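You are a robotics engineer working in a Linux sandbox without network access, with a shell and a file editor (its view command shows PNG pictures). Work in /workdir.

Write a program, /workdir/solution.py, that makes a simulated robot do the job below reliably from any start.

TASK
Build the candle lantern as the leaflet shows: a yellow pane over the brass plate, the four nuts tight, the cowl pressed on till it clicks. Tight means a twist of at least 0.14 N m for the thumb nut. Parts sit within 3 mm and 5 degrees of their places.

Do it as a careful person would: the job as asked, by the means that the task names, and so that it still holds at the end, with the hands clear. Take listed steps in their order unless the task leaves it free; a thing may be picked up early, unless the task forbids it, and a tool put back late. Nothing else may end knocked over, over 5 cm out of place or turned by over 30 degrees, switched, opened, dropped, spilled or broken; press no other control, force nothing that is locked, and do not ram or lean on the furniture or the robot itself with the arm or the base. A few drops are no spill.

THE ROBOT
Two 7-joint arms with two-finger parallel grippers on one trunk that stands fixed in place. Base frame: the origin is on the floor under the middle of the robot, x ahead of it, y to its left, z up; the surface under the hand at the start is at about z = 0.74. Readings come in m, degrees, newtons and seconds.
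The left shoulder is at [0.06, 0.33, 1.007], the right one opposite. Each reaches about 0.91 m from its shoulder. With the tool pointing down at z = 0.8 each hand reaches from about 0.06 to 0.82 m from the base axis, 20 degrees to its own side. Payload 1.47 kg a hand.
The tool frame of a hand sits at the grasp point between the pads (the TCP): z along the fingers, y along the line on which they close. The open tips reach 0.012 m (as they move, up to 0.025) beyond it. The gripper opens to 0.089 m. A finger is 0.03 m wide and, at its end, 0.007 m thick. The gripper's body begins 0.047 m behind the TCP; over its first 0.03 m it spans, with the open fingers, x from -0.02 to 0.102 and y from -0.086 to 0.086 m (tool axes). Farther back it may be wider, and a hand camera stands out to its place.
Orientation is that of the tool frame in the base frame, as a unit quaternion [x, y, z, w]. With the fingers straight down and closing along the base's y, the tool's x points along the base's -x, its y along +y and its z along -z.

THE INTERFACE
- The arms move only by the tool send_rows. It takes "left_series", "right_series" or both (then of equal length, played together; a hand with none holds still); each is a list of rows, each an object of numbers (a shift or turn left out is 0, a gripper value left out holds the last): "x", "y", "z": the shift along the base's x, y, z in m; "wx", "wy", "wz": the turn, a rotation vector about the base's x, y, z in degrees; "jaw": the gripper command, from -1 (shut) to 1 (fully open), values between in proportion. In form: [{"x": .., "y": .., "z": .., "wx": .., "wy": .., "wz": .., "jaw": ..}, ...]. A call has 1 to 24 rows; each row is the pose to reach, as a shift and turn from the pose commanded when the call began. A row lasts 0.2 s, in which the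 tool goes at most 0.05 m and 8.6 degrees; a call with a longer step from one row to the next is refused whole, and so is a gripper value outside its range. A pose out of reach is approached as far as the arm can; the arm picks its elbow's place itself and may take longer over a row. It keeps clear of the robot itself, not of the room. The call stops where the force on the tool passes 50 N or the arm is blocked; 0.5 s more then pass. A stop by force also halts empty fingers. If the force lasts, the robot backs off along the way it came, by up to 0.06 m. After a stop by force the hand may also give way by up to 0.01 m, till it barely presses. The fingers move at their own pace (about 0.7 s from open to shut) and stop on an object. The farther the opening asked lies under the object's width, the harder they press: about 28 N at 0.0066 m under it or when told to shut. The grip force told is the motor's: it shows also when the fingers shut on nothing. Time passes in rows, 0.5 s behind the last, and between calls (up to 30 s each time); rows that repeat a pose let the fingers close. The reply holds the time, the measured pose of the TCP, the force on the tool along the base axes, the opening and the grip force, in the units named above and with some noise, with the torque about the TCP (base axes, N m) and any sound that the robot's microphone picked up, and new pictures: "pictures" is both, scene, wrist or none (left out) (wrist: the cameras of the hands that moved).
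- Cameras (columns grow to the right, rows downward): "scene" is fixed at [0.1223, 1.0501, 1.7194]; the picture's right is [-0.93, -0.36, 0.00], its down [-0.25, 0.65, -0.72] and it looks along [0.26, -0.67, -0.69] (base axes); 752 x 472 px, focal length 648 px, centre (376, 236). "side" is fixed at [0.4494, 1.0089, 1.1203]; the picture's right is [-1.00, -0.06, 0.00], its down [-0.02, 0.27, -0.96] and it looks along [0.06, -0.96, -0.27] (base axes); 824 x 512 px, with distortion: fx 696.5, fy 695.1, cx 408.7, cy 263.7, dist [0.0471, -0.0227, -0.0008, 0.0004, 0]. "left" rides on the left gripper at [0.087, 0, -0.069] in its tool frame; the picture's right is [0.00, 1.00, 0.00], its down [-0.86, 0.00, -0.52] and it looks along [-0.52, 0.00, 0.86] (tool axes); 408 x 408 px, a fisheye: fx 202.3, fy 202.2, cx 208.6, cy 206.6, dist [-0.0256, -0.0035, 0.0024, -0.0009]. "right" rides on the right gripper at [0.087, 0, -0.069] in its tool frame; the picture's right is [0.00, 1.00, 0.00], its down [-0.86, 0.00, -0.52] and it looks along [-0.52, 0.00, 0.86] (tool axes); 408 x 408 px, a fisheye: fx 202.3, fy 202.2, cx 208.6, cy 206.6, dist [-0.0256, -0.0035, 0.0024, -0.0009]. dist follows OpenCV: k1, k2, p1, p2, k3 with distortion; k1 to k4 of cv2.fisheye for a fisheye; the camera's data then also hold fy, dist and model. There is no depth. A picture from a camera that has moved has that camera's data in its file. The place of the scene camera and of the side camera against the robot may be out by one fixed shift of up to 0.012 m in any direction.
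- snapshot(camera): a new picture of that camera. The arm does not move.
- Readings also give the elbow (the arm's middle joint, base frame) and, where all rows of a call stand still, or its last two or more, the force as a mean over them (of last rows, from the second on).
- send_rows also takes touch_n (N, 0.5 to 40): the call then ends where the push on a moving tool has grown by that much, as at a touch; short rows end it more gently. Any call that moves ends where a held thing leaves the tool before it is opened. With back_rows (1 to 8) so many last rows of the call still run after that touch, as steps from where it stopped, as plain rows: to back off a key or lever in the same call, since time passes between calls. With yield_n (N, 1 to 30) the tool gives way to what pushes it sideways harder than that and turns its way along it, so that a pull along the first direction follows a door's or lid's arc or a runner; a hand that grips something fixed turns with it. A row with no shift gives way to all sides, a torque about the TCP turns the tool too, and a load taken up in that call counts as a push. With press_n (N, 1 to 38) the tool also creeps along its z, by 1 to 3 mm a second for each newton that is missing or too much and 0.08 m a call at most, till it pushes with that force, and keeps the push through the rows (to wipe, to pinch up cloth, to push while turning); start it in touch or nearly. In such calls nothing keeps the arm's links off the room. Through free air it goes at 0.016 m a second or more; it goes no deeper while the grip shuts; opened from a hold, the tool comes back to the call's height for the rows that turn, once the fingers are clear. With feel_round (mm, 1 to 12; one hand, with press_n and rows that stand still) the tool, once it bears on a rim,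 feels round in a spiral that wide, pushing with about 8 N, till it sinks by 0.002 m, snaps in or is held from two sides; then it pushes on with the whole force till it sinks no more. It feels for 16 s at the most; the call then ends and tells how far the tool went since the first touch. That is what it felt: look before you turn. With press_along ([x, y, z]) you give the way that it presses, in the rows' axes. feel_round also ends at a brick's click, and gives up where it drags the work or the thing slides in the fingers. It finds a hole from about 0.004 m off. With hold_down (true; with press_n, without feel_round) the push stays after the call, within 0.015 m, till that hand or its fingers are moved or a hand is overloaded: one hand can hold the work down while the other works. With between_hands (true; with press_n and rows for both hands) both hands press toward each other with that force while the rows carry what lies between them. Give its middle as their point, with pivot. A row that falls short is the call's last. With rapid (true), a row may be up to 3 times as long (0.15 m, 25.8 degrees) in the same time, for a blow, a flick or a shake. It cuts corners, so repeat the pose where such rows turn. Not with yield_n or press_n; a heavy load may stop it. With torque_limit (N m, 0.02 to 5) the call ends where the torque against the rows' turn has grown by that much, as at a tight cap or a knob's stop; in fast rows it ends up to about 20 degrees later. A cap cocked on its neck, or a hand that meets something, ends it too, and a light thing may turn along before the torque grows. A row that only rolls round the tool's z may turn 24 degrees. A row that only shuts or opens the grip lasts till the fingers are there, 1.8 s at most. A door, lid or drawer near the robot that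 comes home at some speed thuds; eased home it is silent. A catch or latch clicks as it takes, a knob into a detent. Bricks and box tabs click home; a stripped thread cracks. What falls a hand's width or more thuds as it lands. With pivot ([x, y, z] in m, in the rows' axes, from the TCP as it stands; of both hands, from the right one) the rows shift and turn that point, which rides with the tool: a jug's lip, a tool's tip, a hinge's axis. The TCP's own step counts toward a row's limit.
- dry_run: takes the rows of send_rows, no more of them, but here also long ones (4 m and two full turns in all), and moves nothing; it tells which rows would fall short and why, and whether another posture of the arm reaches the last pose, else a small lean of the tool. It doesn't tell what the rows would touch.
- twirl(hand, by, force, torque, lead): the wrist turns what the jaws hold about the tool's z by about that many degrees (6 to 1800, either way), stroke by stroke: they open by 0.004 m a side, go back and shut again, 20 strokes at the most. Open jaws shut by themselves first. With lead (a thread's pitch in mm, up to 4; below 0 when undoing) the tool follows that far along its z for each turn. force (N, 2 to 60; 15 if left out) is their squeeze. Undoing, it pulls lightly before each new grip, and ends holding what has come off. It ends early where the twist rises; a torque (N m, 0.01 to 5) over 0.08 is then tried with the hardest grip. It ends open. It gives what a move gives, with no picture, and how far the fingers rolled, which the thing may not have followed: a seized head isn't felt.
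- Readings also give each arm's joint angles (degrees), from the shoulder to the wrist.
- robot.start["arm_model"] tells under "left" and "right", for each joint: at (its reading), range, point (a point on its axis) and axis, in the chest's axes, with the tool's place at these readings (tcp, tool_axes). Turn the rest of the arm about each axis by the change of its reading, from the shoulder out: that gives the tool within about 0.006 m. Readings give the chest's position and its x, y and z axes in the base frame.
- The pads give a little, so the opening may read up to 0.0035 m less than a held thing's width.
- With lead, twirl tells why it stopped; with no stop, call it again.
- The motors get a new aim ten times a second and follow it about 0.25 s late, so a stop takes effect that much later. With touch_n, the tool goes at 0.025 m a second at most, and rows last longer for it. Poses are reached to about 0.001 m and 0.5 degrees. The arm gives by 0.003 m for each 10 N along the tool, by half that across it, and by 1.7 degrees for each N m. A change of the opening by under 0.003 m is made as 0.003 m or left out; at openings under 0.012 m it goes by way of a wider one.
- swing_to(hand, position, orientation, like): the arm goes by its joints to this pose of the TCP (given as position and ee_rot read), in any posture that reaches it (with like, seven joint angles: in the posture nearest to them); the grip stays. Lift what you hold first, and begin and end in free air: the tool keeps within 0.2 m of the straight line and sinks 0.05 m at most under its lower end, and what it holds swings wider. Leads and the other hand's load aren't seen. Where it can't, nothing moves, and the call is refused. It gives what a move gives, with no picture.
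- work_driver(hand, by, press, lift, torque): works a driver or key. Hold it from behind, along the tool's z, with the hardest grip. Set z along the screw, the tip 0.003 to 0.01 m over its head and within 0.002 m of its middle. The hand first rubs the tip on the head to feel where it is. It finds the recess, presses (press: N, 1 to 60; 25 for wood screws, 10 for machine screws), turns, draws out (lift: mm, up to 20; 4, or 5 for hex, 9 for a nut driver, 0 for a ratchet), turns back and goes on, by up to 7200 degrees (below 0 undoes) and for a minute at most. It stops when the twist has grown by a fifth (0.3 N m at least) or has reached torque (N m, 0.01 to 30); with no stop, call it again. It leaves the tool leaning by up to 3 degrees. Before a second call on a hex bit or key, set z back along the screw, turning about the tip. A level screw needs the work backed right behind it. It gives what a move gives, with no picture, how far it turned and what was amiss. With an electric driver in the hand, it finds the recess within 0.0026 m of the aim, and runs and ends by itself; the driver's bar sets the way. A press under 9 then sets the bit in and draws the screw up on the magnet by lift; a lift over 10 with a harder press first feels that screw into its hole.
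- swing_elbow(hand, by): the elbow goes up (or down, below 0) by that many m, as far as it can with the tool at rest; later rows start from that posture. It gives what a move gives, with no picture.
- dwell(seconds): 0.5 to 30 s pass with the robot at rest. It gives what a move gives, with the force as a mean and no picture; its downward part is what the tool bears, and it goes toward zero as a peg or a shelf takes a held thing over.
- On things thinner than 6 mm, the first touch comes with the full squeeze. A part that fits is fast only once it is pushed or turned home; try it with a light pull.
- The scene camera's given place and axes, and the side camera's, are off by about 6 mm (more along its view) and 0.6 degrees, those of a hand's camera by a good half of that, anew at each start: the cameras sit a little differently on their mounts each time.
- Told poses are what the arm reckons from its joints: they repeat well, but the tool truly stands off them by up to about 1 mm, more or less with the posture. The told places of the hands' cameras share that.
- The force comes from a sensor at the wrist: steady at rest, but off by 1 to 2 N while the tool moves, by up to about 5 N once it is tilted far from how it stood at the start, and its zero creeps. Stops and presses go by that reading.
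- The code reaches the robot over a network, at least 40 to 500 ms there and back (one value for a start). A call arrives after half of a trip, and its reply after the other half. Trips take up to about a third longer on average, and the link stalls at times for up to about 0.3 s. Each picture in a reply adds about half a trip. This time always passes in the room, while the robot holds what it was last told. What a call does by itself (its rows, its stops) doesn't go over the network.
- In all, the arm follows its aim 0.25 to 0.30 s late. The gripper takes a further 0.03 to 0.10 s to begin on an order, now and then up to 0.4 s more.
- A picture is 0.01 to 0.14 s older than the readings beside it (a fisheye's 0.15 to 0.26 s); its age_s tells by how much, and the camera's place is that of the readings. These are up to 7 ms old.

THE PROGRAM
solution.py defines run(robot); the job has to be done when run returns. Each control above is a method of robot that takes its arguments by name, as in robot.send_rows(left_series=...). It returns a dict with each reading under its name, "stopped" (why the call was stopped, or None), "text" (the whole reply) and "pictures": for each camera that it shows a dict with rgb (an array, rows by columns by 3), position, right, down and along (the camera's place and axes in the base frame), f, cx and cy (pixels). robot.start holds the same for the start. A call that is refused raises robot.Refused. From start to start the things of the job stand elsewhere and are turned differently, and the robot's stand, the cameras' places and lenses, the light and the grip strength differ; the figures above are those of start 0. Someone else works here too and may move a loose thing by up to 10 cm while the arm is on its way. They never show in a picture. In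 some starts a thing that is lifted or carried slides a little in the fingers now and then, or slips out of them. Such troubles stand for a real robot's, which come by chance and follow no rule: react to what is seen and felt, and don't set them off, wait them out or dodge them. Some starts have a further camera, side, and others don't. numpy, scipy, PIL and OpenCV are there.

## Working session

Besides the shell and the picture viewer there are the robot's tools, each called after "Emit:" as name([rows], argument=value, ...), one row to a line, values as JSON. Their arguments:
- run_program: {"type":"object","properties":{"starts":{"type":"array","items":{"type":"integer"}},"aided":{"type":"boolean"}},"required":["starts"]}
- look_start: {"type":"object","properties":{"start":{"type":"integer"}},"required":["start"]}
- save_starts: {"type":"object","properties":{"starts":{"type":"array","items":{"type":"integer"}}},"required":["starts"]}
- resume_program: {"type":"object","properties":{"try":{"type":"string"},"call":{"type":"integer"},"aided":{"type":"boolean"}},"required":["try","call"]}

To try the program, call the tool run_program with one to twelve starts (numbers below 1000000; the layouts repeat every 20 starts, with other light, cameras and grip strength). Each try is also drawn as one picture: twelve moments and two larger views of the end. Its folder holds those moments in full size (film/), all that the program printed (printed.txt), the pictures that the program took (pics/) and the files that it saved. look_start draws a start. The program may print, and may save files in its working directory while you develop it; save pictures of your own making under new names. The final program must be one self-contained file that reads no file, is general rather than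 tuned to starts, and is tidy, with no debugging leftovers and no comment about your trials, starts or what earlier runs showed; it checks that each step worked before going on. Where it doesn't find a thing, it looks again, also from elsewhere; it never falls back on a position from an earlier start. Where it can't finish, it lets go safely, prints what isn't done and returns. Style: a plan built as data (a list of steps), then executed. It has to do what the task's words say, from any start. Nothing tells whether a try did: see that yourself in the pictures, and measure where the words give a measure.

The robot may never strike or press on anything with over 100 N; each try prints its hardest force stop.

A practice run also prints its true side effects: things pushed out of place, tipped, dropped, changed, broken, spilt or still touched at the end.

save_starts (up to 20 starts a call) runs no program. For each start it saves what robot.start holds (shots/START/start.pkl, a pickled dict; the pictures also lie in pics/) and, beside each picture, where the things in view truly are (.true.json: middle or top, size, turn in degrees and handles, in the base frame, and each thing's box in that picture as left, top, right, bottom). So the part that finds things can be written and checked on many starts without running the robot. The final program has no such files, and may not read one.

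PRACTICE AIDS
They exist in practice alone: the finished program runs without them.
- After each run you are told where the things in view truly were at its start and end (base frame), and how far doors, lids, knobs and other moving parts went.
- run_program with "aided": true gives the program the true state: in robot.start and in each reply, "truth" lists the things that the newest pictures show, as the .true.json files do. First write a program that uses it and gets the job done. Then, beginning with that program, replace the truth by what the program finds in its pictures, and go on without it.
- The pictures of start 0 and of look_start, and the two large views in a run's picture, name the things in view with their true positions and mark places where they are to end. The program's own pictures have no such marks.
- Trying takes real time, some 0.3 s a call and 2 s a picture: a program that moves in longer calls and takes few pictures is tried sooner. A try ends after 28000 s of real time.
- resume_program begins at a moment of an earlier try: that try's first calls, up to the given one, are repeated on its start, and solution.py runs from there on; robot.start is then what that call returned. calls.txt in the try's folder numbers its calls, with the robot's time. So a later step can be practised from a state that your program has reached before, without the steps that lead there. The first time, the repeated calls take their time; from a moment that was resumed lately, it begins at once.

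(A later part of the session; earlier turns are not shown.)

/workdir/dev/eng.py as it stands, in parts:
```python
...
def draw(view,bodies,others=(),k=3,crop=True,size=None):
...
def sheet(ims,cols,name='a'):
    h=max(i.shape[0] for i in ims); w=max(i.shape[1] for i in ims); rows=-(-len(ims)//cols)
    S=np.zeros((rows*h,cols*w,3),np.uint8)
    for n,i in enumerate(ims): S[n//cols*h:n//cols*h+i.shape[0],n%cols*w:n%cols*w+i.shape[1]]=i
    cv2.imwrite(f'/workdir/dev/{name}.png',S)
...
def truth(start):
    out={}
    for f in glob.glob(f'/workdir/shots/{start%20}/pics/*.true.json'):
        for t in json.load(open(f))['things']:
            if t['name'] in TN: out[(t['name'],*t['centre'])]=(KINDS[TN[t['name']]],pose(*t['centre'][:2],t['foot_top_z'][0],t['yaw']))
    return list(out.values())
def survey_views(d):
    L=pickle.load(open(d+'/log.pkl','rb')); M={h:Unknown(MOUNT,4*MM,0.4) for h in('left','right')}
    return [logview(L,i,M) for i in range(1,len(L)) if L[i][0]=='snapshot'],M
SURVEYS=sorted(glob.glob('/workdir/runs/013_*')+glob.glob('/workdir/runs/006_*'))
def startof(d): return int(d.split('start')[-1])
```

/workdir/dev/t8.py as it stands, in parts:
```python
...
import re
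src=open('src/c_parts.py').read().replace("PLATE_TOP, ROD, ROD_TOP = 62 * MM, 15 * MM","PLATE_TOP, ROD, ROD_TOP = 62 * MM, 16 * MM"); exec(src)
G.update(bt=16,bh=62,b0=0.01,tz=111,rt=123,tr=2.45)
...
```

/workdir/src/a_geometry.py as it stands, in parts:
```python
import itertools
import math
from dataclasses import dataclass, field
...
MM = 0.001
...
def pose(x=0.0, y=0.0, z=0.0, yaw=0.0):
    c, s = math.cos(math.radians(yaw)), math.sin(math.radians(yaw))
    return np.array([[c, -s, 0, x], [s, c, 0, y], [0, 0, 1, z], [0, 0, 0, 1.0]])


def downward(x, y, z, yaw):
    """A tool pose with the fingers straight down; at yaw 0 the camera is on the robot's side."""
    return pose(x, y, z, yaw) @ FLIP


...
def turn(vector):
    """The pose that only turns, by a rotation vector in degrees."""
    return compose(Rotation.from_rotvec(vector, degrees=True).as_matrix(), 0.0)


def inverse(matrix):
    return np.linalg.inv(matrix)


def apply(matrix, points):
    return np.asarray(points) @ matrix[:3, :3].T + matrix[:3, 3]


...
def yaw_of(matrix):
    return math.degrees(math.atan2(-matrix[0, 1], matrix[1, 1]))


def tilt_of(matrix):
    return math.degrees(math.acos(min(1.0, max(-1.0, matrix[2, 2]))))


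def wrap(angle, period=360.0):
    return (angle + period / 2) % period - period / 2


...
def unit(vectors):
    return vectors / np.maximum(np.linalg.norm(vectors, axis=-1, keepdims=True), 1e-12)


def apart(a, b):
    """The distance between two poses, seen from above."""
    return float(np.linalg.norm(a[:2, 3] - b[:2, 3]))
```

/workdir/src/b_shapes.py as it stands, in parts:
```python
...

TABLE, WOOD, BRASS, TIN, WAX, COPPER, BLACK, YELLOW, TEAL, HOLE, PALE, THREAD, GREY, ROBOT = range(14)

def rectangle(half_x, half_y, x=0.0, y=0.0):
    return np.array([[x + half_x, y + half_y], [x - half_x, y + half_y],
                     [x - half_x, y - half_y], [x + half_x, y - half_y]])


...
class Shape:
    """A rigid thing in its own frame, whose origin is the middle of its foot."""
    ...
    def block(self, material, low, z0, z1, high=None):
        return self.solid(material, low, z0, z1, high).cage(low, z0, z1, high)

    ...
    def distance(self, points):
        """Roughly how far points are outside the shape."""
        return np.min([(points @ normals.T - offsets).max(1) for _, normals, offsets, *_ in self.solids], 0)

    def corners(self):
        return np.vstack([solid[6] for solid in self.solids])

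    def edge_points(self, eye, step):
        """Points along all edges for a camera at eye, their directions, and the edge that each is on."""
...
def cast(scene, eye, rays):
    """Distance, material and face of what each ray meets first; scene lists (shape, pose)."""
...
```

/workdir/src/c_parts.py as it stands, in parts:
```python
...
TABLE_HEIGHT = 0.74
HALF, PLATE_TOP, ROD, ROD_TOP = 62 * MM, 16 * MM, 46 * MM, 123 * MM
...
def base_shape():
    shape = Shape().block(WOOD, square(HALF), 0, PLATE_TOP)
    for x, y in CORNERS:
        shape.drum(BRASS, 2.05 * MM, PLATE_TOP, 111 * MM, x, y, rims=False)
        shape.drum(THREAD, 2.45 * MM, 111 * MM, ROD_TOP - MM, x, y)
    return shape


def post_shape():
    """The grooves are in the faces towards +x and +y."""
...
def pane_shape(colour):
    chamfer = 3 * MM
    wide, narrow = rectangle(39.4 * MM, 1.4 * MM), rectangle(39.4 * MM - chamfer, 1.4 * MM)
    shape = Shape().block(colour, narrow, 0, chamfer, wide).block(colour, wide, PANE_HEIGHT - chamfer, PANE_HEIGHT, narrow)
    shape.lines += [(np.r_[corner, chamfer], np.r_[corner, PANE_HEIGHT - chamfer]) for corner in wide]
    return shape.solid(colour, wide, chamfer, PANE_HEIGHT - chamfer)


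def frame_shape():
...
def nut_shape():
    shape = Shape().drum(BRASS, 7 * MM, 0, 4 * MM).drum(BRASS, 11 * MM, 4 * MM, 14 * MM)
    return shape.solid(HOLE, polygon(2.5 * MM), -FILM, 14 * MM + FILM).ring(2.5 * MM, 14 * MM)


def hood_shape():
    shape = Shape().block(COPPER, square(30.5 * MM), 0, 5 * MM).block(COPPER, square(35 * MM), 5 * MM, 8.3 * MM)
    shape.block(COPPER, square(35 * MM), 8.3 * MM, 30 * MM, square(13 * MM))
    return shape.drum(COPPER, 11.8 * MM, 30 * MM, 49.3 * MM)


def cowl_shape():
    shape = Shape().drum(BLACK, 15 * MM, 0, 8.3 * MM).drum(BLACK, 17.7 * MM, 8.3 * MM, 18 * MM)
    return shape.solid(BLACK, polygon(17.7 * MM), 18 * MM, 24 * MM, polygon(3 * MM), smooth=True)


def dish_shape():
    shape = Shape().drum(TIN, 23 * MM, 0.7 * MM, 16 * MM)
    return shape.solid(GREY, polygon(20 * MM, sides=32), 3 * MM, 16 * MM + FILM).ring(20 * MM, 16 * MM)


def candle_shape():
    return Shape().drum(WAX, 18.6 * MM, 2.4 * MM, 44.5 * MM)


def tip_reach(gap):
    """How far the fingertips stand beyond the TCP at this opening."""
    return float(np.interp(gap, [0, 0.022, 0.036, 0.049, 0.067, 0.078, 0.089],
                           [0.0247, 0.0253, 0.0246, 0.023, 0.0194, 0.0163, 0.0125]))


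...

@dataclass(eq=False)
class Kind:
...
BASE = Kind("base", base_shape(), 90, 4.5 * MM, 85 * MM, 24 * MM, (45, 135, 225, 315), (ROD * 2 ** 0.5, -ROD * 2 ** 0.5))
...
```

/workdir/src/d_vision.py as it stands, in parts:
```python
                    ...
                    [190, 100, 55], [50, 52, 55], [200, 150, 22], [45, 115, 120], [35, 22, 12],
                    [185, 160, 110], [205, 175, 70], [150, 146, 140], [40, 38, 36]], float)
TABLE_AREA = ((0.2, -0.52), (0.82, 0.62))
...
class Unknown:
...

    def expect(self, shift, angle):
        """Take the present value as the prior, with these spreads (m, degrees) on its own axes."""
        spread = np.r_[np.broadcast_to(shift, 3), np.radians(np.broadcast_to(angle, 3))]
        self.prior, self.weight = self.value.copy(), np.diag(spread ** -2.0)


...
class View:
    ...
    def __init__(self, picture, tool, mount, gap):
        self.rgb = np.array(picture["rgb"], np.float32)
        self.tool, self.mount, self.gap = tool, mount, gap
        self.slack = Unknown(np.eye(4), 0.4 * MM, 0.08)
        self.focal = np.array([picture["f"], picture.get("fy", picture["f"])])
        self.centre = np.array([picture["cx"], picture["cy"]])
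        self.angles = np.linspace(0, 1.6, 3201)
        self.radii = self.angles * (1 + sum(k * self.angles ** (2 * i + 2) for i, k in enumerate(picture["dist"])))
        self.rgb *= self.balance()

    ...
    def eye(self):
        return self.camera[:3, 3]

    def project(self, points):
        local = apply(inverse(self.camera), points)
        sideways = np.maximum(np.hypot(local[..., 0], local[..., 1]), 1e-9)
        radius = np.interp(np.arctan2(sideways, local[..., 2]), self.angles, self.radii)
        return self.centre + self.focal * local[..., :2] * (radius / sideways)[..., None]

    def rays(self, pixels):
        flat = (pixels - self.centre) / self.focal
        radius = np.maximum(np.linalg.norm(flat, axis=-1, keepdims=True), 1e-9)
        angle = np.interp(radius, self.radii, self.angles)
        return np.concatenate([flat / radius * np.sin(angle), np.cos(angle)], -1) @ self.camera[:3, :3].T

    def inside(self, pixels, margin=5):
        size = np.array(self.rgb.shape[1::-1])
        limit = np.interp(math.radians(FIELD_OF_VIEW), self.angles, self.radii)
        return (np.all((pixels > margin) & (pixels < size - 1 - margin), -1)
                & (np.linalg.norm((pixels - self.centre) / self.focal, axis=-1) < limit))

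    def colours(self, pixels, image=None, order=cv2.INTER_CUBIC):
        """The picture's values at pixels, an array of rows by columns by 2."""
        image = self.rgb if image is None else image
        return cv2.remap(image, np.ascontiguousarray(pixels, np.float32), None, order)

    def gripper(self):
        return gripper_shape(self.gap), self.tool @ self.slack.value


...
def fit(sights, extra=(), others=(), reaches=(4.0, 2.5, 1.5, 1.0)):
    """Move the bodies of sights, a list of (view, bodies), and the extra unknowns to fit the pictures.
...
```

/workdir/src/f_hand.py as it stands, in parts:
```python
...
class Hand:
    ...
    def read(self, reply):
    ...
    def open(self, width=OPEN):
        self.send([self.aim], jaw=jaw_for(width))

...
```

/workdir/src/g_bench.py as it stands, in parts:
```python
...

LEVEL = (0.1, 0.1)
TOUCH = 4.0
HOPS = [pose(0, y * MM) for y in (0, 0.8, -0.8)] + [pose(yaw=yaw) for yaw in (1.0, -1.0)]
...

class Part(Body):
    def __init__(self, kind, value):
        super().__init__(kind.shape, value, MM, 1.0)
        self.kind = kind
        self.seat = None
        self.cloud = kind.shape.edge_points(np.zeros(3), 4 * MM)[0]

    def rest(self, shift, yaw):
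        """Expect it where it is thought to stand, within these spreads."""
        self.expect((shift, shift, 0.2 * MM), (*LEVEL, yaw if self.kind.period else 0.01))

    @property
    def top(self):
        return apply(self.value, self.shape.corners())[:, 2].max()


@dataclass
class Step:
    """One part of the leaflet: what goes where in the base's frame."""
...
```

View /workdir/dev/a.png

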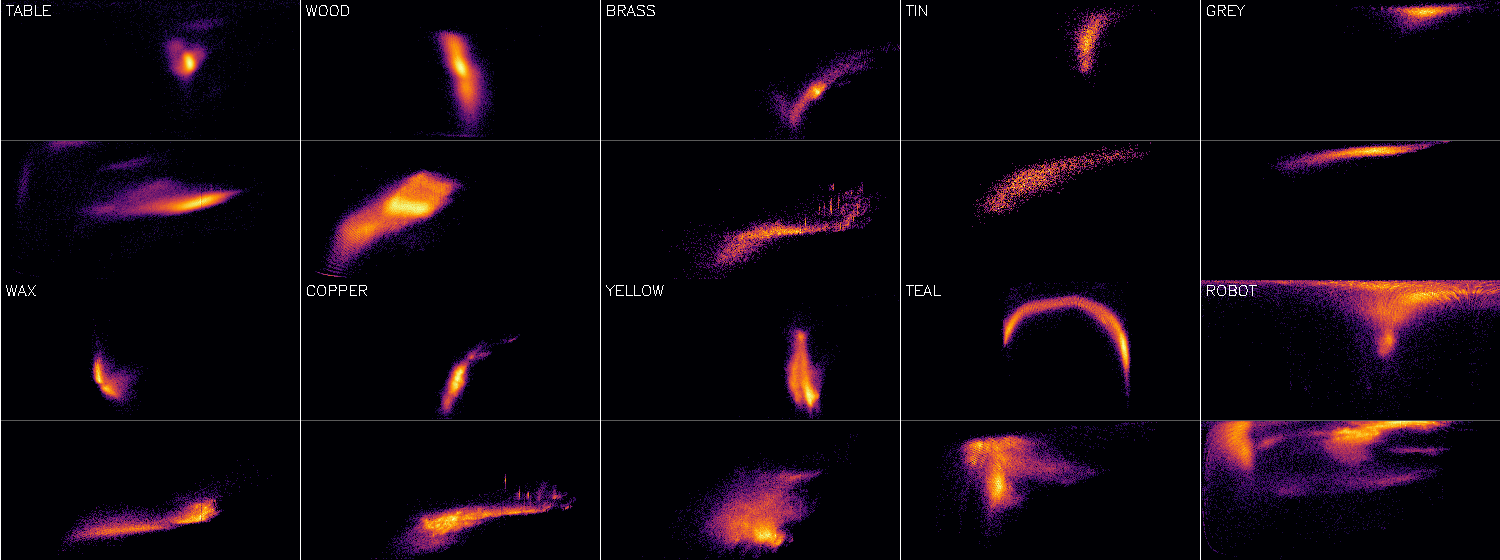

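```bash
cd /workdir; cat > dev/t15.py <<'EOF'
exec(open('/workdir/dev/eng.py').read())
ims=[]
for d in (SURVEYS[6],SURVEYS[8],SURVEYS[12]):
    V,M=survey_views(d); b=[v for k,v in truth(startof(d)) if k is BASE][0]
    p=apply(b,(0,-HALF,8*MM)); n=-b[:3,1]
    best=sorted(V,key=lambda v:-(unit(v.eye-p)@n)/np.linalg.norm(v.eye-p)**2*v.inside(v.project(p)))[:2]
    for v in best:
        g=np.mgrid[-70:70:0.25,30:-14:-0.25].T*MM; pts=apply(b,np.stack([g[...,0],np.full(g.shape[:2],-HALF),g[...,1]],-1))
        ims.append(v.colours(v.project(pts)).clip(0,255).astype(np.uint8)[:,:,::-1])
V,M=survey_views(SURVEYS[8])
a=np.vstack([np.hstack(ims[i:i+2]) for i in (0,2,4)])
b=np.hstack([cv2.resize(V[i].rgb.clip(0,255).astype(np.uint8)[:,:,::-1],(373,373)) for i in (2,3,7)])
cv2.imwrite('dev/a.png',np.vstack([a[:,:1119],b]))
EOF
python dev/t15.py
```

```text
(no output)
```

View /workdir/dev/a.png

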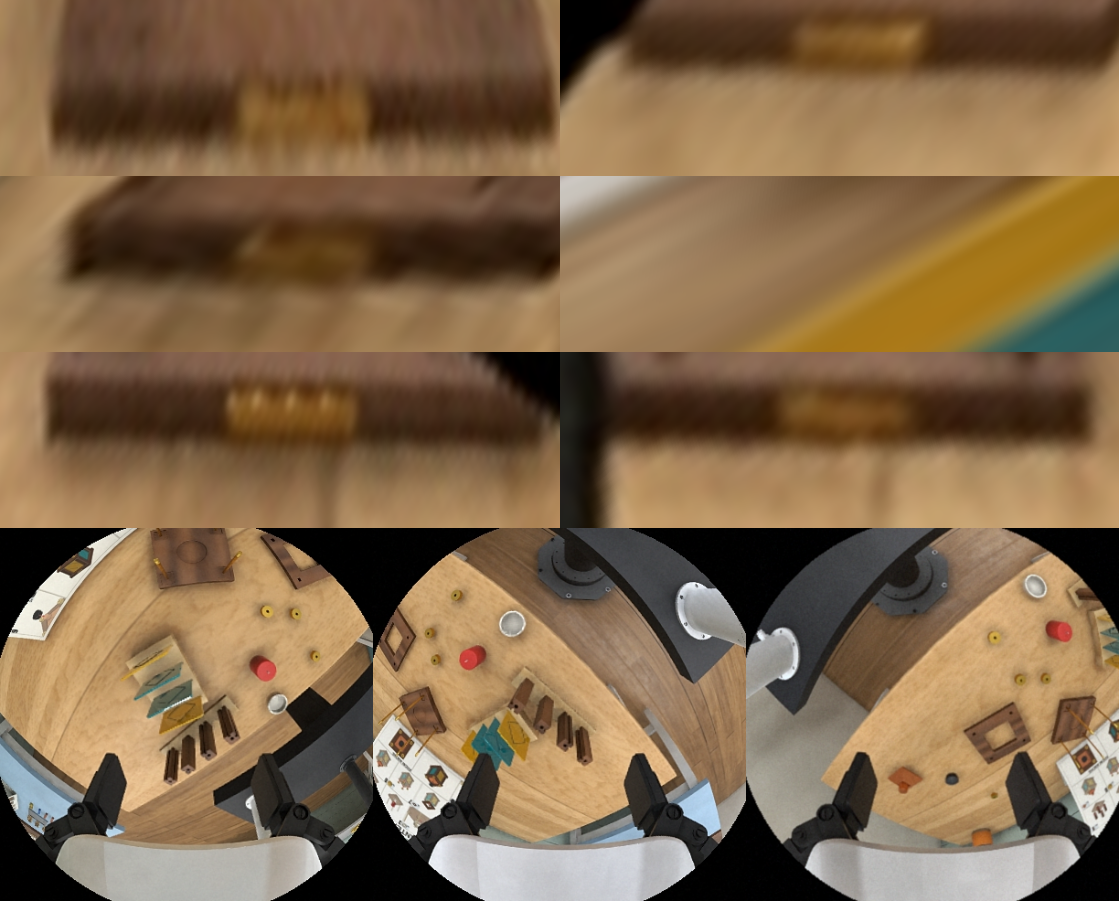

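```bash
cd /workdir; python - <<'EOF'
s=open('src/b_shapes.py').read()
s=s.replace("THREAD, GREY, ROBOT = range(14)","THREAD, GREY, PAPER, ROBOT = range(15)")
open('src/b_shapes.py','w').write(s)
s=open('src/d_vision.py').read()
s=s.replace("[150, 146, 140], [40, 38, 36]], float)","[150, 146, 140], [225, 222, 215], [40, 38, 36]], float)\n"+'''TONES = {   # the ranges of hue, saturation and brightness that a material shows
    TABLE: ((27, 38), (0.28, 0.56), (0.42, 1.1)), WOOD: ((10, 28.5), (0.18, 0.85), (0.1, 0.6)),
    BRASS: ((35.5, 66), (0.5, 1.1), (0.35, 2)), YELLOW: ((33, 50), (0.56, 1.1), (0.35, 2)),
    COPPER: ((14, 27), (0.58, 1.1), (0.46, 2)), WAX: ((-15, 13), (0.48, 1.1), (0.25, 2)),
    TEAL: ((55, 200), (0.09, 1.1), (0.2, 0.8)), GREY: ((-90, 270), (-1, 0.27), (0.33, 2)),
    BLACK: ((-90, 270), (-1, 0.36), (-1, 0.36)), PAPER: ((-90, 270), (-1, 0.2), (0.55, 2))}
TONE_BLUR = (3.0, 0.06, 0.06)''')
s=s.replace('''    def gripper(self):
''','''    def tone(self, material):
        """A picture of how well each pixel's colour suits the material, from 0 to 1."""
        if material not in self.tones:
            hsv = cv2.cvtColor(np.maximum(self.rgb, 1.0) / 255, cv2.COLOR_RGB2HSV)
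            hsv[..., 0] = wrap(hsv[..., 0] - 90) + 90
            low, high = np.transpose(TONES[material])
            self.tones[material] = np.clip(0.5 + np.minimum(hsv - low, high - hsv) / TONE_BLUR, 0, 1).min(2).astype(np.float32)
        return self.tones[material]

    @functools.cached_property
    def clear(self):
        """A picture that is 1 where the camera looks past the gripper."""
        height, width = self.rgb.shape[:2]
        pixels = np.mgrid[1.5:width:4, 1.5:height:4].T
        free = self.inside(pixels) & np.isinf(cast([self.gripper()], self.eye, self.rays(pixels.reshape(-1, 2)))[0]).reshape(pixels.shape[:2])
        return cv2.resize(free.astype(np.float32), (width, height))

    def gripper(self):
''')
s=s.replace("self.tool, self.mount, self.gap = tool, mount, gap","self.tool, self.mount, self.gap, self.tones = tool, mount, gap, {}")
open('src/d_vision.py','w').write(s)
s=open('src/a_geometry.py').read()
s=s.replace("import itertools\n","import functools\nimport itertools\n")
open('src/a_geometry.py','w').write(s)
s=open('src/c_parts.py').read()
a=s.index("@dataclass(eq=False)")
s=s[:a]+'''def leaflet_shape():
    """The leaflet on its stand, with its lower edge along y; it leans back towards +x."""
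    return Shape().block(PAPER, rectangle(0.06, 0.205, 0.06), 0, 0.26, rectangle(0.002, 0.205, 0.14))


@dataclass(eq=False)
class Kind:
    """A sort of part: how it is recognised, and how it is gripped from above."""
    name: str
    shape: Shape
    colour: int
    level: float            # the height at which its section tells it best
    period: float           # the turn about the upright after which it is the same again; 0 if it is round
    count: int = 1
    width: float = 0.0      # between the pads
    tips: float = 0.0       # the fingertips' height above its foot
    headings: tuple = tuple(range(0, 360, 15))
    offsets: tuple = (0.0,)
    stand: float = 0.0      # the height of its foot in its rack

    def __post_init__(self):
        self.height = self.shape.corners()[:, 2].max()

    def grips(self, lean=0.0):
        """Poses of the tool in the part's frame."""
        tips = self.tips + 0.015 * abs(math.sin(math.radians(lean)))
        return [pose(yaw=heading) @ downward(0, offset, tips, 0) @ turn([0, lean, 0]) @ pose(z=-tip_reach(self.width))
                for heading in self.headings for offset in self.offsets]


SIDES = (0, 90, 180, 270)
DIAGONAL = ROD * math.sqrt(2)
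BASE = Kind("base", base_shape(), WOOD, 10 * MM, 90, 1, 4.5 * MM, 85 * MM, (45, 135, 225, 315), (DIAGONAL, -DIAGONAL))
DISH = Kind("dish", dish_shape(), GREY, 13 * MM, 0, 1, 46 * MM, 6 * MM)
CANDLE = Kind("candle", candle_shape(), WAX, 30 * MM, 0, 1, 38 * MM, 17 * MM)
POST = Kind("post", post_shape(), WOOD, 70 * MM, 360, 4, 20 * MM, 52 * MM, SIDES, stand=10 * MM)
YELLOW_PANE = Kind("yellow pane", pane_shape(YELLOW), YELLOW, 72 * MM, 180, 2, 3 * MM, 50 * MM, (0, 180), stand=8 * MM)
TEAL_PANE = Kind("teal pane", pane_shape(TEAL), TEAL, 72 * MM, 180, 2, 3 * MM, 50 * MM, (0, 180), stand=8 * MM)
FRAME = Kind("frame", frame_shape(), WOOD, 7 * MM, 90, 1, 30 * MM, 1.5 * MM, SIDES, (47 * MM, -47 * MM))
NUT = Kind("nut", nut_shape(), BRASS, 10 * MM, 0, 4, 22 * MM, 3.5 * MM)
HOOD = Kind("hood", hood_shape(), COPPER, 8 * MM, 90, 1, 24 * MM, 33 * MM)
COWL = Kind("cowl", cowl_shape(), BLACK, 13 * MM, 0, 1, 36 * MM, 5 * MM)
LEAFLET = Kind("leaflet", leaflet_shape(), PAPER, 3 * MM, 360)
POST_RACK = Kind("post rack", Shape().block(PALE, rectangle(102 * MM, 18.5 * MM), 0, 10 * MM), PALE, 0, 180)
PANE_RACK = Kind("pane rack", Shape().block(PALE, rectangle(44.5 * MM, 68 * MM), 0, 20 * MM), PALE, 0, 180)
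PANES = (YELLOW_PANE, TEAL_PANE)
'''
open('src/c_parts.py','w').write(s)
EOF
cat > src/e_finder.py <<'EOF'


# ---------------------------------------------------------------------------
# Finding parts anywhere on the table
# ---------------------------------------------------------------------------

CELL = 2.5 * MM
SEARCH_AREA = ((0.14, -0.58), (0.92, 0.68))
LEVEL = (0.1, 0.1)


class Part(Body):
    def __init__(self, kind, value):
        super().__init__(kind.shape, value, MM, 1.0)
        self.kind, self.seat = kind, None
        self.cloud = kind.shape.edge_points(np.zeros(3), 4 * MM)[0]

    def rest(self, shift, yaw, sink=0.2 * MM):
        """Expect it where it is thought to rest, within these spreads."""
        self.expect((shift, shift, sink), (*LEVEL, yaw if self.kind.period else 0.01), inverse(self.value))

    @property
    def top(self):
        return apply(self.value, self.shape.corners())[:, 2].max()

    def overlaps(self, other):
        return any(b.shape.distance(apply(inverse(b.value) @ a.value, a.cloud)).min() < -2 * MM
                   for a, b in ((self, other), (other, self))) or math.dist(self.middle, other.middle) < 10 * MM

    @property
    def middle(self):
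        return apply(self.value, (0, 0, self.kind.level))


def evidence(views, material, points):
    """How sure the views are that each of points (rows by columns by 3) lies in a thing of this material."""
    total, weights = 0.0, 1e-3
    for view in views:
        pixels = view.project(points)
        weight = view.colours(pixels, view.clear, cv2.INTER_LINEAR) * (0.3 / np.linalg.norm(points - view.eye, axis=-1)) ** 2
        total += weight * view.colours(pixels, view.tone(material) - 2.0 * view.tone(TABLE), cv2.INTER_LINEAR)
        weights += weight
    return np.clip(total / (weights + 0.05), 0.0, 1.0)


def stencil(shape, place, level):
    """Weights that favour the shape's section at a level, and count against its surroundings."""
    radius = math.ceil(np.hypot(*apply(place, shape.corners())[:, :2].T).max() / CELL) + 5
    cells = np.mgrid[-radius:radius + 1, -radius:radius + 1].reshape(2, -1).T * CELL
    inner = shape.distance(apply(inverse(place), np.c_[cells, np.full(len(cells), level)])).reshape(2 * radius + 1, -1) < MM
    rim = ndimage.binary_dilation(inner, iterations=4) & ~ndimage.binary_dilation(inner)
    return (inner / inner.sum() - rim / rim.sum()).astype(np.float32)


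def candidates(views, kind, attitude, area, count):
    """The best (score, pose) for a part of this kind that rests as attitude says."""
    (x0, y0), (x1, y1) = area
    level = apply(attitude, (0, 0, kind.level))[2]
    cells = np.moveaxis(np.mgrid[x0:x1:CELL, y0:y1:CELL], 0, -1)
    layer = evidence(views, kind.colour, np.dstack([cells, np.full(cells.shape[:2], level)])).astype(np.float32)
    period = 360 if tilt_of(attitude) % 180 > 1 else 90 if kind is POST else kind.period
    yaws = np.arange(0, period or 1, 6)
    scores = np.array([cv2.filter2D(layer, -1, stencil(kind.shape, pose(yaw=yaw) @ attitude, level),
                                    borderType=cv2.BORDER_CONSTANT) for yaw in yaws])
    best = scores.max(0)
    peaks = sorted(zip(*np.nonzero((best == ndimage.maximum_filter(best, 7)) & (best > 0.12))), key=lambda cell: -best[cell])
    return [(best[cell], pose(*cells[cell], 0, yaws[scores[:, cell[0], cell[1]].argmax()]) @ attitude) for cell in peaks[:count]]
EOF
python - <<'EOF'
s=open('/workdir/src/d_vision.py').read()
s=s.replace('''    def expect(self, shift, angle):
        """Take the present value as the prior, with these spreads (m, degrees) on its own axes."""
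        spread = np.r_[np.broadcast_to(shift, 3), np.radians(np.broadcast_to(angle, 3))]
        self.prior, self.weight = self.value.copy(), np.diag(spread ** -2.0)
''','''    def expect(self, shift, angle, axes=np.eye(4)):
        """Take the present value as the prior, with spreads (m, degrees) along axes given in its own frame."""
        spread = np.r_[np.broadcast_to(shift, 3), np.radians(np.broadcast_to(angle, 3))]
        axes = np.kron(np.eye(2), axes[:3, :3])
        self.prior, self.weight = self.value.copy(), axes @ np.diag(spread ** -2.0) @ axes.T
''')
open('/workdir/src/d_vision.py','w').write(s)
s=open('/workdir/src/g_bench.py').read()
a=s.index("class Part(Body)"); b=s.index("@dataclass\nclass Step")
s=s[:a]+s[b:]
s=s.replace("LEVEL = (0.1, 0.1)\n","")
open('/workdir/src/g_bench.py','w').write(s)
EOF
cat > dev/t16.py <<'EOF'
exec(open('/workdir/dev/eng.py').read())
for d in SURVEYS[::int(sys.argv[1])]:
    V,M=survey_views(d); T=truth(startof(d)); out=[]; t=time.time()
    for k in (LEAFLET,BASE,FRAME,HOOD,CANDLE,DISH,COWL,NUT,POST,YELLOW_PANE,TEAL_PANE):
        C=candidates(V,k,pose(z=TABLE_HEIGHT+k.stand),SEARCH_AREA,k.count+2); s=k.name[:3]+':'
        for sc,p in C:
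            e=min([(apart(p,v),wrap(yaw_of(p)-yaw_of(v),90 if k is POST else k.period or 1)) for kk,v in T if kk is k],default=(1,0))
            s+=f' {sc*100:.0f}'+(f'({e[0]*1000:.0f},{e[1]:.0f})' if e[0]<0.02 else '')
        out.append(s)
    print(d[-2:],'|'.join(out),round(time.time()-t,1))
EOF
python dev/t16.py 2
```

```text
t1 lea: 23 23 22|bas: 79(2,-2) 57 57|fra: 76(3,1) 54 20|hoo: 78(1,-4)|can: 79(2,0)|dis: 79(2,0) 62 45|cow: 52 43 39|nut: 67 62(4,0) 62(1,-0) 56 51(3,0) 49|pos: 83(3,-23) 77(5,-17) 77(5,-23) 68 67(1,31) 54|yel: 83(6,1) 48(12,1) 28(16,7) 19|tea: 63(8,1) 39(10,-5) 36(15,1) 30(17,19) 3.3
14 lea: 32 32 32|bas: 83(1,-4) 48 22|fra: 71(0,-5) 56 20|hoo: 70(2,5) 44 19|can: 87(4,0)|dis: 76(2,0) 76(1,0) 49|cow: 56 43 43|nut: 66(1,0) 64(2,0) 58(3,0) 51 28 20|pos: 66(4,-41) 57(6,-41) 47(5,43) 46(6,43) 44 40|yel: 55(5,2) 53(1,2) 34 20|tea: 48(3,2) 37 37 35 3.2
t3 lea: 32 32 32|bas: 78(2,-1) 36 23|fra: 57(4,0) 54 21|hoo: 60(5,1) 13 13|can: 87(2,0)|dis: 67(1,-0) 67(2,-0) 67(4,-0)|cow: 45 45 45|nut: 47(3,0) 47(4,0) 38 36 36 36|pos: 72(2,-2) 67(3,4) 63 59(3,-26) 58(2,10) 53|yel: 76(1,-1) 72(5,-1) 14 14|tea: 79(0,-1) 74(1,-1) 51 43 3.1
20 lea: 35 33 30|bas: 81(2,2) 54 24|fra: 78(2,2) 55 23|hoo: 78(2,-3)|can: 87(2,0)|dis: 65(1,0) 65(2,0) 50|cow: 65 40 35|nut: 61(2,0) 58(2,0) 57 45(2,0) 30 30|pos: 68(2,-6) 68(1,42) 64(5,-6) 55(1,-30) 48 39|yel: 63(2,4) 63(1,4) 60(1,-2) 17|tea: 59(2,-2) 52(3,-2) 29 29 3.4
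24 lea: 45 45 45|bas: 83(3,1) 55 25|fra: 76(2,-2) 56 21|hoo: 58(1,-1) 13|can: 85(3,0)|dis: 68(4,0) 51 44|cow: 58 42 40|nut: 53(3,0) 47(2,0) 42(3,0) 39 22 13|pos: 77(1,42) 74(1,42) 74(1,24) 68(1,30) 53 52|yel: 79(3,-1) 68(5,-1)|tea: 78(6,-1) 69(4,-1) 33 28 3.5
26 lea: 38 38 32|bas: 81(1,-2) 46 22|fra: 68(1,1) 53 19|hoo: 55(2,-4)|can: 85(3,0)|dis: 61(6,0) 61(3,0) 61(4,0)|cow: 41 41 41|nut: 45(3,0) 45(1,0) 41 35(3,0) 35(6,0) 35(4,0)|pos: 75(1,42) 74(1,-36) 73(0,42) 62(3,30) 45 40|yel: 63(1,2) 43(7,8)|tea: 76(3,2) 50(6,2) 33 32 3.8
29 lea: 39 39 32|bas: 81(4,3) 58 28|fra: 78(5,0) 51 23|hoo: 81(2,2) 46 46|can: 91(3,0)|dis: 71(3,0) 48 47|cow: 69 42 40|nut: 51(2,0) 46(3,0) 39 36(4,0) 36 24|pos: 73(3,36) 68(0,-30) 66(3,-42) 66(3,18) 57 47|yel: 64(1,-3) 53(2,-3) 45 25|tea: 77(4,-3) 65(5,3) 32 32 3.8
32 lea: 33 33 27|bas: 81(0,-1) 52 23|fra: 74(2,-2) 53 22|hoo: 74(3,-7) 43 30|can: 82(5,0)|dis: 70(3,0) 66 50|cow: 48 48 48|nut: 51(3,0) 50(5,0) 44 44 44 44(4,0)|pos: 72(1,20) 67(4,-4) 66(2,20) 64(5,-28) 48 45|yel: 52(3,-1) 47(1,-1) 28 16|tea: 42(2,5) 41 39(15,29) 37 3.7
```

```bash
cd /workdir; python - <<'EOF'
s=open('src/e_finder.py').read()
a=s.index("def candidates")
s=s[:a]+'''def candidates(views, kind, attitude, area):
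    """Scores and poses, the best first, for a part of this kind that rests as attitude says."""
    (x0, y0), (x1, y1) = area
    level = apply(attitude, (0, 0, kind.level))[2]
    cells = np.moveaxis(np.mgrid[x0:x1:CELL, y0:y1:CELL], 0, -1)
    layer = evidence(views, kind.colour, np.dstack([cells, np.full(cells.shape[:2], level)])).astype(np.float32)
    period = 360 if 1 < tilt_of(attitude) < 179 else 90 if kind is POST else kind.period or 1
    yaws = np.arange(-period / 2, period / 2, min(6.0, 0.3 / np.abs(kind.shape.corners()[:, :2]).max()))
    best, best_yaw = np.zeros_like(layer), np.zeros_like(layer)
    for yaw in yaws:
        score = cv2.filter2D(layer, -1, stencil(kind.shape, pose(yaw=yaw) @ attitude, level), borderType=cv2.BORDER_CONSTANT)
        best, best_yaw = np.maximum(best, score), np.where(score > best, yaw, best_yaw)
    found = []
    while best.max() > 0.12 and len(found) < 40:
        cell = np.unravel_index(best.argmax(), best.shape)
        found.append((float(best[cell]), pose(*cells[cell], 0, best_yaw[cell]) @ attitude))
        best[np.linalg.norm(cells - cells[cell], axis=-1) < 16 * MM] = 0
    return found


def cover(views, part, others):
    """The share of the pixels where the part should be that have its colour."""
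    tones = [np.zeros(1)]
    for view in views:
        place = part.place(view)
        outline = view.project(apply(place, part.shape.corners()))
        pixels = np.stack(np.meshgrid(*np.linspace(outline.min(0), outline.max(0), 30).T), -1).reshape(-1, 2)
        rays = view.rays(pixels)
        depth, material, _ = cast([(part.shape, place)], view.eye, rays)
        seen = view.inside(pixels) & (material == part.kind.colour) & (depth < cast([view.gripper(), *others], view.eye, rays)[0])
        tones.append(view.colours(pixels[None], view.tone(part.kind.colour), cv2.INTER_LINEAR)[0, seen])
    return float(np.concatenate(tones).mean())


def best_views(views, part, count=4):
    """The nearest of the views that show the part's place."""
    showing = [view for view in views if view.colours(view.project(part.middle)[None, None], view.clear)[0, 0] > 0.5]
    return sorted(showing, key=lambda view: math.dist(view.eye, part.middle))[:count]


def polish(views, part, others, spread=5 * MM):
    """Fit a roughly placed part to the pictures; returns how well it agrees with them, from 0 to 1."""
    views, start, results = best_views(views, part), part.value, []
    for yaw in (0, 30, -30) if part.kind is POST and tilt_of(start) < 1 else (0,):
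        part.value = start @ pose(yaw=yaw)
        part.rest(spread, 15)
        fit([(view, [part]) for view in views], (), others, (6.0, 4.0, 2.5, 1.5))
        results.append((part.support, part.value))
    part.support, part.value = max(results, key=lambda result: result[0])
    return part.support * cover(views, part, others)


def recognise(views, kind, known, count, attitudes, area=SEARCH_AREA):
    """Up to count parts of this kind that the views show, apart from the known ones."""
    others, found = [(part.shape, part.value) for part in known], []
    places = [candidate for attitude in attitudes for candidate in candidates(views, kind, attitude, area)]
    for score, place in sorted(places, key=lambda candidate: -candidate[0]):
        part = Part(kind, place)
        if len(found) >= count + 6 or sum(rating > SURE for rating, _ in found) >= count:
            break
        if not any(part.overlaps(other) for other in known + [other for rating, other in found if rating > SURE]):
            rating = polish(views, part, others)
            part.score = score
            found.append((rating * (not any(part.overlaps(other) for other in known)), part))
    chosen = []
    for rating, part in sorted(found, key=lambda entry: -entry[0]):
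        if rating > LIKELY and len(chosen) < count and not any(part.overlaps(other) for other in chosen):
            chosen.append(part)
    dbg("recognise", kind.name, [(round(r, 2), round(p.score, 2), round(p.support, 2), p in chosen) for r, p in found])
    return chosen


def side_marks(views, part, others, half, heights, flank):
    """For the sides towards +x, +y, -x and -y: how much brighter the middle is than what lies beside it."""
    marks = []
    for side in SIDES:
        face = part.value @ pose(yaw=side)
        points = apply(face, [[(half, y, z) for y in (-flank, 0, flank)] for z in heights])
        contrasts, weights = [0.0], [0.3]
        for view in views:
            pixels, rays = view.project(points), (points - view.eye).reshape(-1, 3)
            distance = np.linalg.norm(rays, axis=1)
            seen = cast([view.gripper(), *others], view.eye, unit(rays))[0] > distance
            seen = (seen.reshape(-1, 3) & view.inside(pixels)).all(1)
            facing = -unit(rays[1]) @ face[:3, 0]
            if facing > 0.15 and seen.any():
                light = np.log(view.colours(pixels)[seen].sum(2).clip(1))
                contrasts.append(np.median(light[:, 1] - light[:, ::2].mean(1)))
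                weights.append(seen.mean() * facing * (0.4 / distance.mean()) ** 2)
        marks.append(np.average(contrasts, weights=weights))
    return np.array(marks)
'''
s=s.replace("LEVEL = (0.1, 0.1)\n","LEVEL = (0.1, 0.1)\nLIKELY, SURE = 0.2, 0.55     # agreement of a fitted part with the pictures\n")
open('src/e_finder.py','w').write(s)
s=open('src/c_parts.py').read()
s=s.replace("PAPER, 3 * MM, 360)","PAPER, 3 * MM, 180)")
open('src/c_parts.py','w').write(s)
EOF
cat > dev/t17.py <<'EOF'
exec(open('/workdir/dev/eng.py').read())
LOG=[]
def dbg(*a): LOG.append(a)
ims=[]
for d in SURVEYS[int(sys.argv[1])::2]:
    V,M=survey_views(d); T=truth(startof(d)); t=time.time(); LOG.clear()
    known=[Part(LEAFLET,candidates(V,LEAFLET,pose(z=TABLE_HEIGHT),SEARCH_AREA)[0][1])]
    for ks in ((BASE,FRAME,HOOD,CANDLE),(DISH,COWL,NUT,POST,YELLOW_PANE,TEAL_PANE)):
        for k in ks: known+=recognise(V,k,known,k.count,[pose(z=TABLE_HEIGHT+k.stand)])
        P=known[1:]
        for p in P: p.rest(3*MM,3)
        fit([(v,P) for v in V],[v.slack for v in V]+list(M.values()),[(known[0].shape,known[0].value)],(5,3,1.5))
    sc=lambda p:[(q.shape,q.value) for q in known if q is not p]
    s=''
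    for k,v in T:
        p=min([p for p in known if p.kind is k],key=lambda p:apart(p.value,v),default=None)
        if p is None or apart(p.value,v)>3*MM or abs(wrap(yaw_of(p.value)-yaw_of(v),90 if k is POST else k.period or 1))>2.5: s+=f' MISS {k.name} {p and apart(p.value,v)*1000:.0f}'; continue
        if k is BASE: p.value=p.value@pose(yaw=90*round(wrap(yaw_of(v)-yaw_of(p.value))/90)); s+=f' B{side_marks(V,p,sc(p),HALF+MM,(5*MM,8*MM,11*MM),35*MM)}'
        if k is POST: p.value=p.value@pose(yaw=90*round(wrap(yaw_of(v)-yaw_of(p.value))/90)); s+=f' P{side_marks(V,p,sc(p),9*MM,np.arange(20,86,8)*MM,5.5*MM)}'
    print(d[-2:],len(known),s,round(time.time()-t))
    print('   ',' | '.join(a[1][:3]+' '+' '.join(f"{r*100:.0f}{'' if c else 'x'}" for r,_,_,c in a[2]) for a in LOG))
    pickle.dump([(p.kind.name,p.value) for p in known],open(f'/workdir/dev/found_{startof(d)}.pkl','wb'))
    v=min(V,key=lambda v:math.dist(v.project(known[0].middle),(204,170))); ims.append(draw(v,known,k=1,crop=False))
sheet(ims,4,'a'+sys.argv[1])
EOF
export OMP_NUM_THREADS=1 OPENBLAS_NUM_THREADS=1; (python dev/t17.py 0 > /tmp/o0 2>&1 &  python dev/t17.py 1 > /tmp/o1 2>&1; wait); cat /tmp/o0 /tmp/o1 | cut -c1-260
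```

```text
t1 19  B[ 0.    0.   -0.01  0.43] P[ 0.   -0.25  0.02  0.01] P[ 0.05 -0.15  0.11  0.01] P[-0.15  0.04  0.03  0.08] P[-0.37 -0.3   0.04  0.02] 13
    bas 55 33x 15x 30x 38x 27x 14x | fra 45x 46 44x 28x 18x 10x 5x | hoo 61 | can 73 | dis 45x 42x 43x 44x 9x 46 8x | cow 58 | nut 56 58 60 60 | pos 69 19x 72 67 74 | yel 63 37x 26x 28 19x 12x 12x 10x | tea 45 20x 39x 24x 56 15x 21x 2x
14 19  B[0.   0.   0.01 0.38] P[-0.06 -0.25  0.    0.  ] P[-0.29  0.    0.04  0.05] P[-0.06 -0.21  0.   -0.  ] MISS yellow pane 106 P[-0.18 -0.12  0.02  0.  ] MISS teal pane 34 14
    bas 50 23x 20x 24x 16x 14x 26x | fra 48x 48 44x 29x 17x 21x 21x | hoo 48 46x 15x 15x 35x 13x 38x | can 43x 40x 43x 43x 49 | dis 62 | cow 60 | nut 65 69 48 52 17x 16x 7x 17x | pos 64 63 66 64 | yel 50 30x 39 33x 17x 21x 23x 28x | tea 52x 68 53x 33x 54 13x 3
t3 19  B[ 0.06 -0.07  0.03  0.25] P[-0.14  0.1   0.02  0.03] P[ 0.   -0.13  0.05  0.05] P[-0.   -0.08  0.01  0.02] P[-0.21 -0.24  0.05  0.02] 13
    bas 32 31x 21x 30x 21x 14x 17x | fra 29x 21x 29x 36 25x 23x 12x | hoo 46 26x 29x 25x 18x 11x 17x | can 44 43x 31x 23x 27x 24x 12x | dis 67 | cow 66 | nut 68 55 54 51 26x 20x 21x 11x | pos 68 72 71 70 | yel 44 47 15x 23x 21x 42x 12x 7x | tea 58 45 58x
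20 19  B[ 0.08 -0.    0.18  0.45] P[ 0.07 -0.06  0.02  0.05] P[-0.07 -0.18  0.08  0.06] P[ 0.12 -0.1   0.01  0.07] P[-0.35 -0.1   0.05  0.01] 13
    bas 40 18x 24x 23x 28x 21x 15x | fra 62 | hoo 69 | can 46 28x 46x 41x 14x | dis 54 36x 9x 25x 7x 0x 21x | cow 66 | nut 62 70 56 60 | pos 65 64 68 66 | yel 33 13x 33x 13x 8x 46 24x 18x | tea 40x 40 51 11x 16x 3x 14x 22x
24 19  B[ 0.07 -0.03 -0.02  0.27] P[-0.27 -0.24  0.04  0.03] P[-0.53 -0.33  0.11  0.04] P[-0.39 -0.19  0.02  0.03] MISS yellow pane 106 P[-0.18 -0.14  0.07  0.03] 13
    bas 46 33x 34x 17x 32x 32x 21x | fra 38 26x 25x 32x 32x 27x 14x | hoo 27 24x 13x 17x 16x 14x 10x | can 41x 42 14x 28x 40x | dis 53 17x 7x 20x 19x 35x 35x | cow 70 | nut 65 66 55 56 | pos 71 70 69 70 | yel 29x 61 14x 17x 32 26x 6x 11x | tea 51 48 19x 27x 21
26 19  B[ 0.06 -0.06 -0.01  0.25] P[-0.23 -0.14  0.02  0.03] P[-0.19 -0.14  0.04  0.04] P[-0.15 -0.22  0.02  0.01] P[-0.24 -0.15  0.06  0.01] 13
    bas 35 26x 21x 24x 21x 12x 15x | fra 45 28x 36x 26x 23x 9x 6x | hoo 29 12x 14x 13x 11x 4x 18x | can 43 42x 42x 37x 19x | dis 56 | cow 64 | nut 70 67 63 60 | pos 64 64 62 67 | yel 49x 55 16x 45 18x 13x 10x 13x | tea 55 40 19x 36x 16x 11x 19x 13x
29 19  B[ 0.   -0.23  0.16  0.53] MISS dish 525 P[-0.21 -0.22  0.02  0.03] P[-0.37 -0.19  0.07  0.06] P[-0.27 -0.31  0.01  0.04] P[-0.25 -0.11  0.04  0.02] 13
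    bas 40 23x 25x 19x 24x 19x 14x | fra 45 36x 26x 20x 30x 12x 10x | hoo 40 26x 22x 23x 25x 25x 13x | can 58 | dis 55x 10x 92 | cow 73 | nut 61 70 60 56 | pos 73 68 69 70 | yel 30 17x 48 18x 10x 17x 26x 11x | tea 60 44 35x 44x 58x
32 19  B[ 0.04 -0.07  0.06  0.23] P[-0.26  0.03  0.    0.  ] P[-0.08  0.    0.05  0.04] P[-0.07 -0.25  0.    0.01] P[-0.14 -0.05  0.01  0.  ] 12
    bas 49 26x 29x 28x 17x 26x 10x | fra 62 | hoo 26 15x 22x 22x 22x 10x 13x | can 65 | dis 65 | cow 65 | nut 77 69 69 67 | pos 72 66 70 71 | yel 34 35 15x 17x 7x 19x 16x 9x | tea 55 1x 0x 38x 69 0x 1x 1x
10 19  B[0.08 0.   0.   0.28] MISS dish 444 P[-0.16 -0.13  0.    0.  ] MISS yellow pane 3 P[0.   0.01 0.09 0.02] P[-0.4  -0.12  0.03  0.04] P[-0.12 -0.16  0.04  0.01] 13
    bas 34 30x 23x 27x 19x 22x 21x | fra 39x 43 20x 26x 23x 9x 3x | hoo 33 13x 16x 13x 15x 13x 10x | can 33x 17x 36 36x 11x 24x | dis 40x 12x 44x 50 0x 0x 10x | cow 61 | nut 59 66 63 62 | pos 62 61 68 69 | yel 23 33 21x 20x 16x 18x 11x 12x | tea 70 37 36x 43x 
17 19  B[0.1  0.02 0.14 0.  ] P[-0.3  -0.26  0.    0.  ] P[0.   0.   0.05 0.01] P[-0.11 -0.13  0.    0.01] P[ 0.03 -0.07  0.01  0.  ] 11
    bas 54x 23x 54 33x 15x 24x 21x | fra 63 | hoo 63 | can 41x 49 44x 38x 25x | dis 64 | cow 64 | nut 65 53 57 54 11x 7x 5x 8x 8x | pos 58 61 64 58 | yel 20 9x 42 9x 3x 13x 12x 6x | tea 47 39 15x 15x 8x 2x 0x 0x
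t8 19  B[0.01 0.03 0.   0.42] MISS dish 383 P[-0.3  -0.12  0.04  0.  ] P[-0.15  0.    0.04  0.02] P[-0.41 -0.32  0.   -0.02] P[-0.11 -0.15  0.04  0.  ] 14
    bas 50 17x 20x 21x 17x 21x 10x | fra 58 | hoo 53x 15x 10x 54x 58 | can 65 | dis 38x 54 0x 43x 5x 34x 0x | cow 50 14x 13x 22x 15x 10x 14x | nut 58 61 64 49 13x 12x | pos 32x 65 65 33x 64 69 | yel 53 28 30x 16x 18x 12x 12x 14x | tea 73 54 48x 41x 40x 25x 5x 
22 19  B[ 0.03 -0.03  0.06  0.37] P[-0.1  -0.03  0.    0.  ] P[-0.07  0.    0.04  0.  ] P[-0.04 -0.17  0.    0.02] P[-0.27 -0.11  0.02  0.  ] 14
    bas 41 26x 19x 23x 22x 26x 12x | fra 49 28x 32x 24x 22x 20x 19x | hoo 38x 23x 33x 35x 41 14x 21x | can 17x 28 23x 26x 24x | dis 51 13x 23x 32x 30x 42x 0x | cow 67 | nut 74 65 65 43 0x 7x | pos 64 8x 73 60 67 | yel 45 45x 28x 30 15x 20x 16x 18x | tea 42 46x
25 19  B[ 0.02 -0.05  0.02  0.31] P[-0.15 -0.15  0.01  0.01] P[-0.23  0.    0.03  0.05] P[-0.18 -0.15  0.    0.07] MISS yellow pane 2 P[-0.24 -0.22  0.01  0.  ] 12
    bas 57 | fra 54x 38x 38x 25x 55 15x 12x | hoo 23x 25x 30 26x 20x 19x 16x | can 39x 40 34x 32x 34x | dis 66 | cow 69 | nut 68 62 57 53 13x 12x | pos 68 60 71 64 | yel 25 44 13x 17x 19x 12x 10x 9x | tea 61 45 33x 40x 42x 12x 29x 20x
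27 19  B[ 0.12 -0.06  0.05  0.  ] P[-0.14 -0.07  0.03  0.04] P[-0.09  0.04  0.01  0.06] P[-0.03  0.    0.05 -0.08] P[-0.18 -0.13  0.01  0.02] 12
    bas 35 23x 23x 19x 26x 19x 16x | fra 84 | hoo 64 | can 75 | dis 65 | cow 64 | nut 63 59 57 54 0x 9x | pos 69 68 67 61 | yel 45 39 18x 23x 12x 18x 0x 13x | tea 52 44 29x 24x 20x 12x 20x 0x
31 19  B[ 0.09 -0.01  0.    0.59] P[-0.2  -0.08  0.    0.  ] P[-0.12  0.    0.11  0.03] P[-0.03 -0.13  0.    0.02] P[-0.2  -0.17  0.02  0.  ] 13
    bas 44 22x 22x 14x 16x 17x 21x | fra 48 27x 25x 41x 21x 6x 6x | hoo 28x 20x 34 25x 15x 15x 10x | can 48 45x 41x 23x 45x | dis 63 | cow 74 | nut 70 58 53 75 0x 0x 0x | pos 66 75 70 70 | yel 41 21x 22x 39 11x 11x 12x 11x | tea 74 53 28x 32x 25x 39x 0x 24x
33 19  B[ 0.11  0.01 -0.02  0.38] P[-0.09 -0.13  0.01  0.03] P[-0.04 -0.24  0.06  0.03] P[0.13 0.04 0.02 0.01] P[0.09 0.06 0.03 0.02] 12
    bas 51 22x 27x 30x 25x 13x 18x | fra 44x 45 26x 28x 26x 21x 22x | hoo 37x 55 | can 45 45x 21x 45x 44x | dis 56 | cow 62 | nut 61 60 67 62 | pos 70 65 65 66 | yel 33 33x 40 7x 12x 19x 15x 7x | tea 40x 45 40x 41 29x 44x 11x 6x
```

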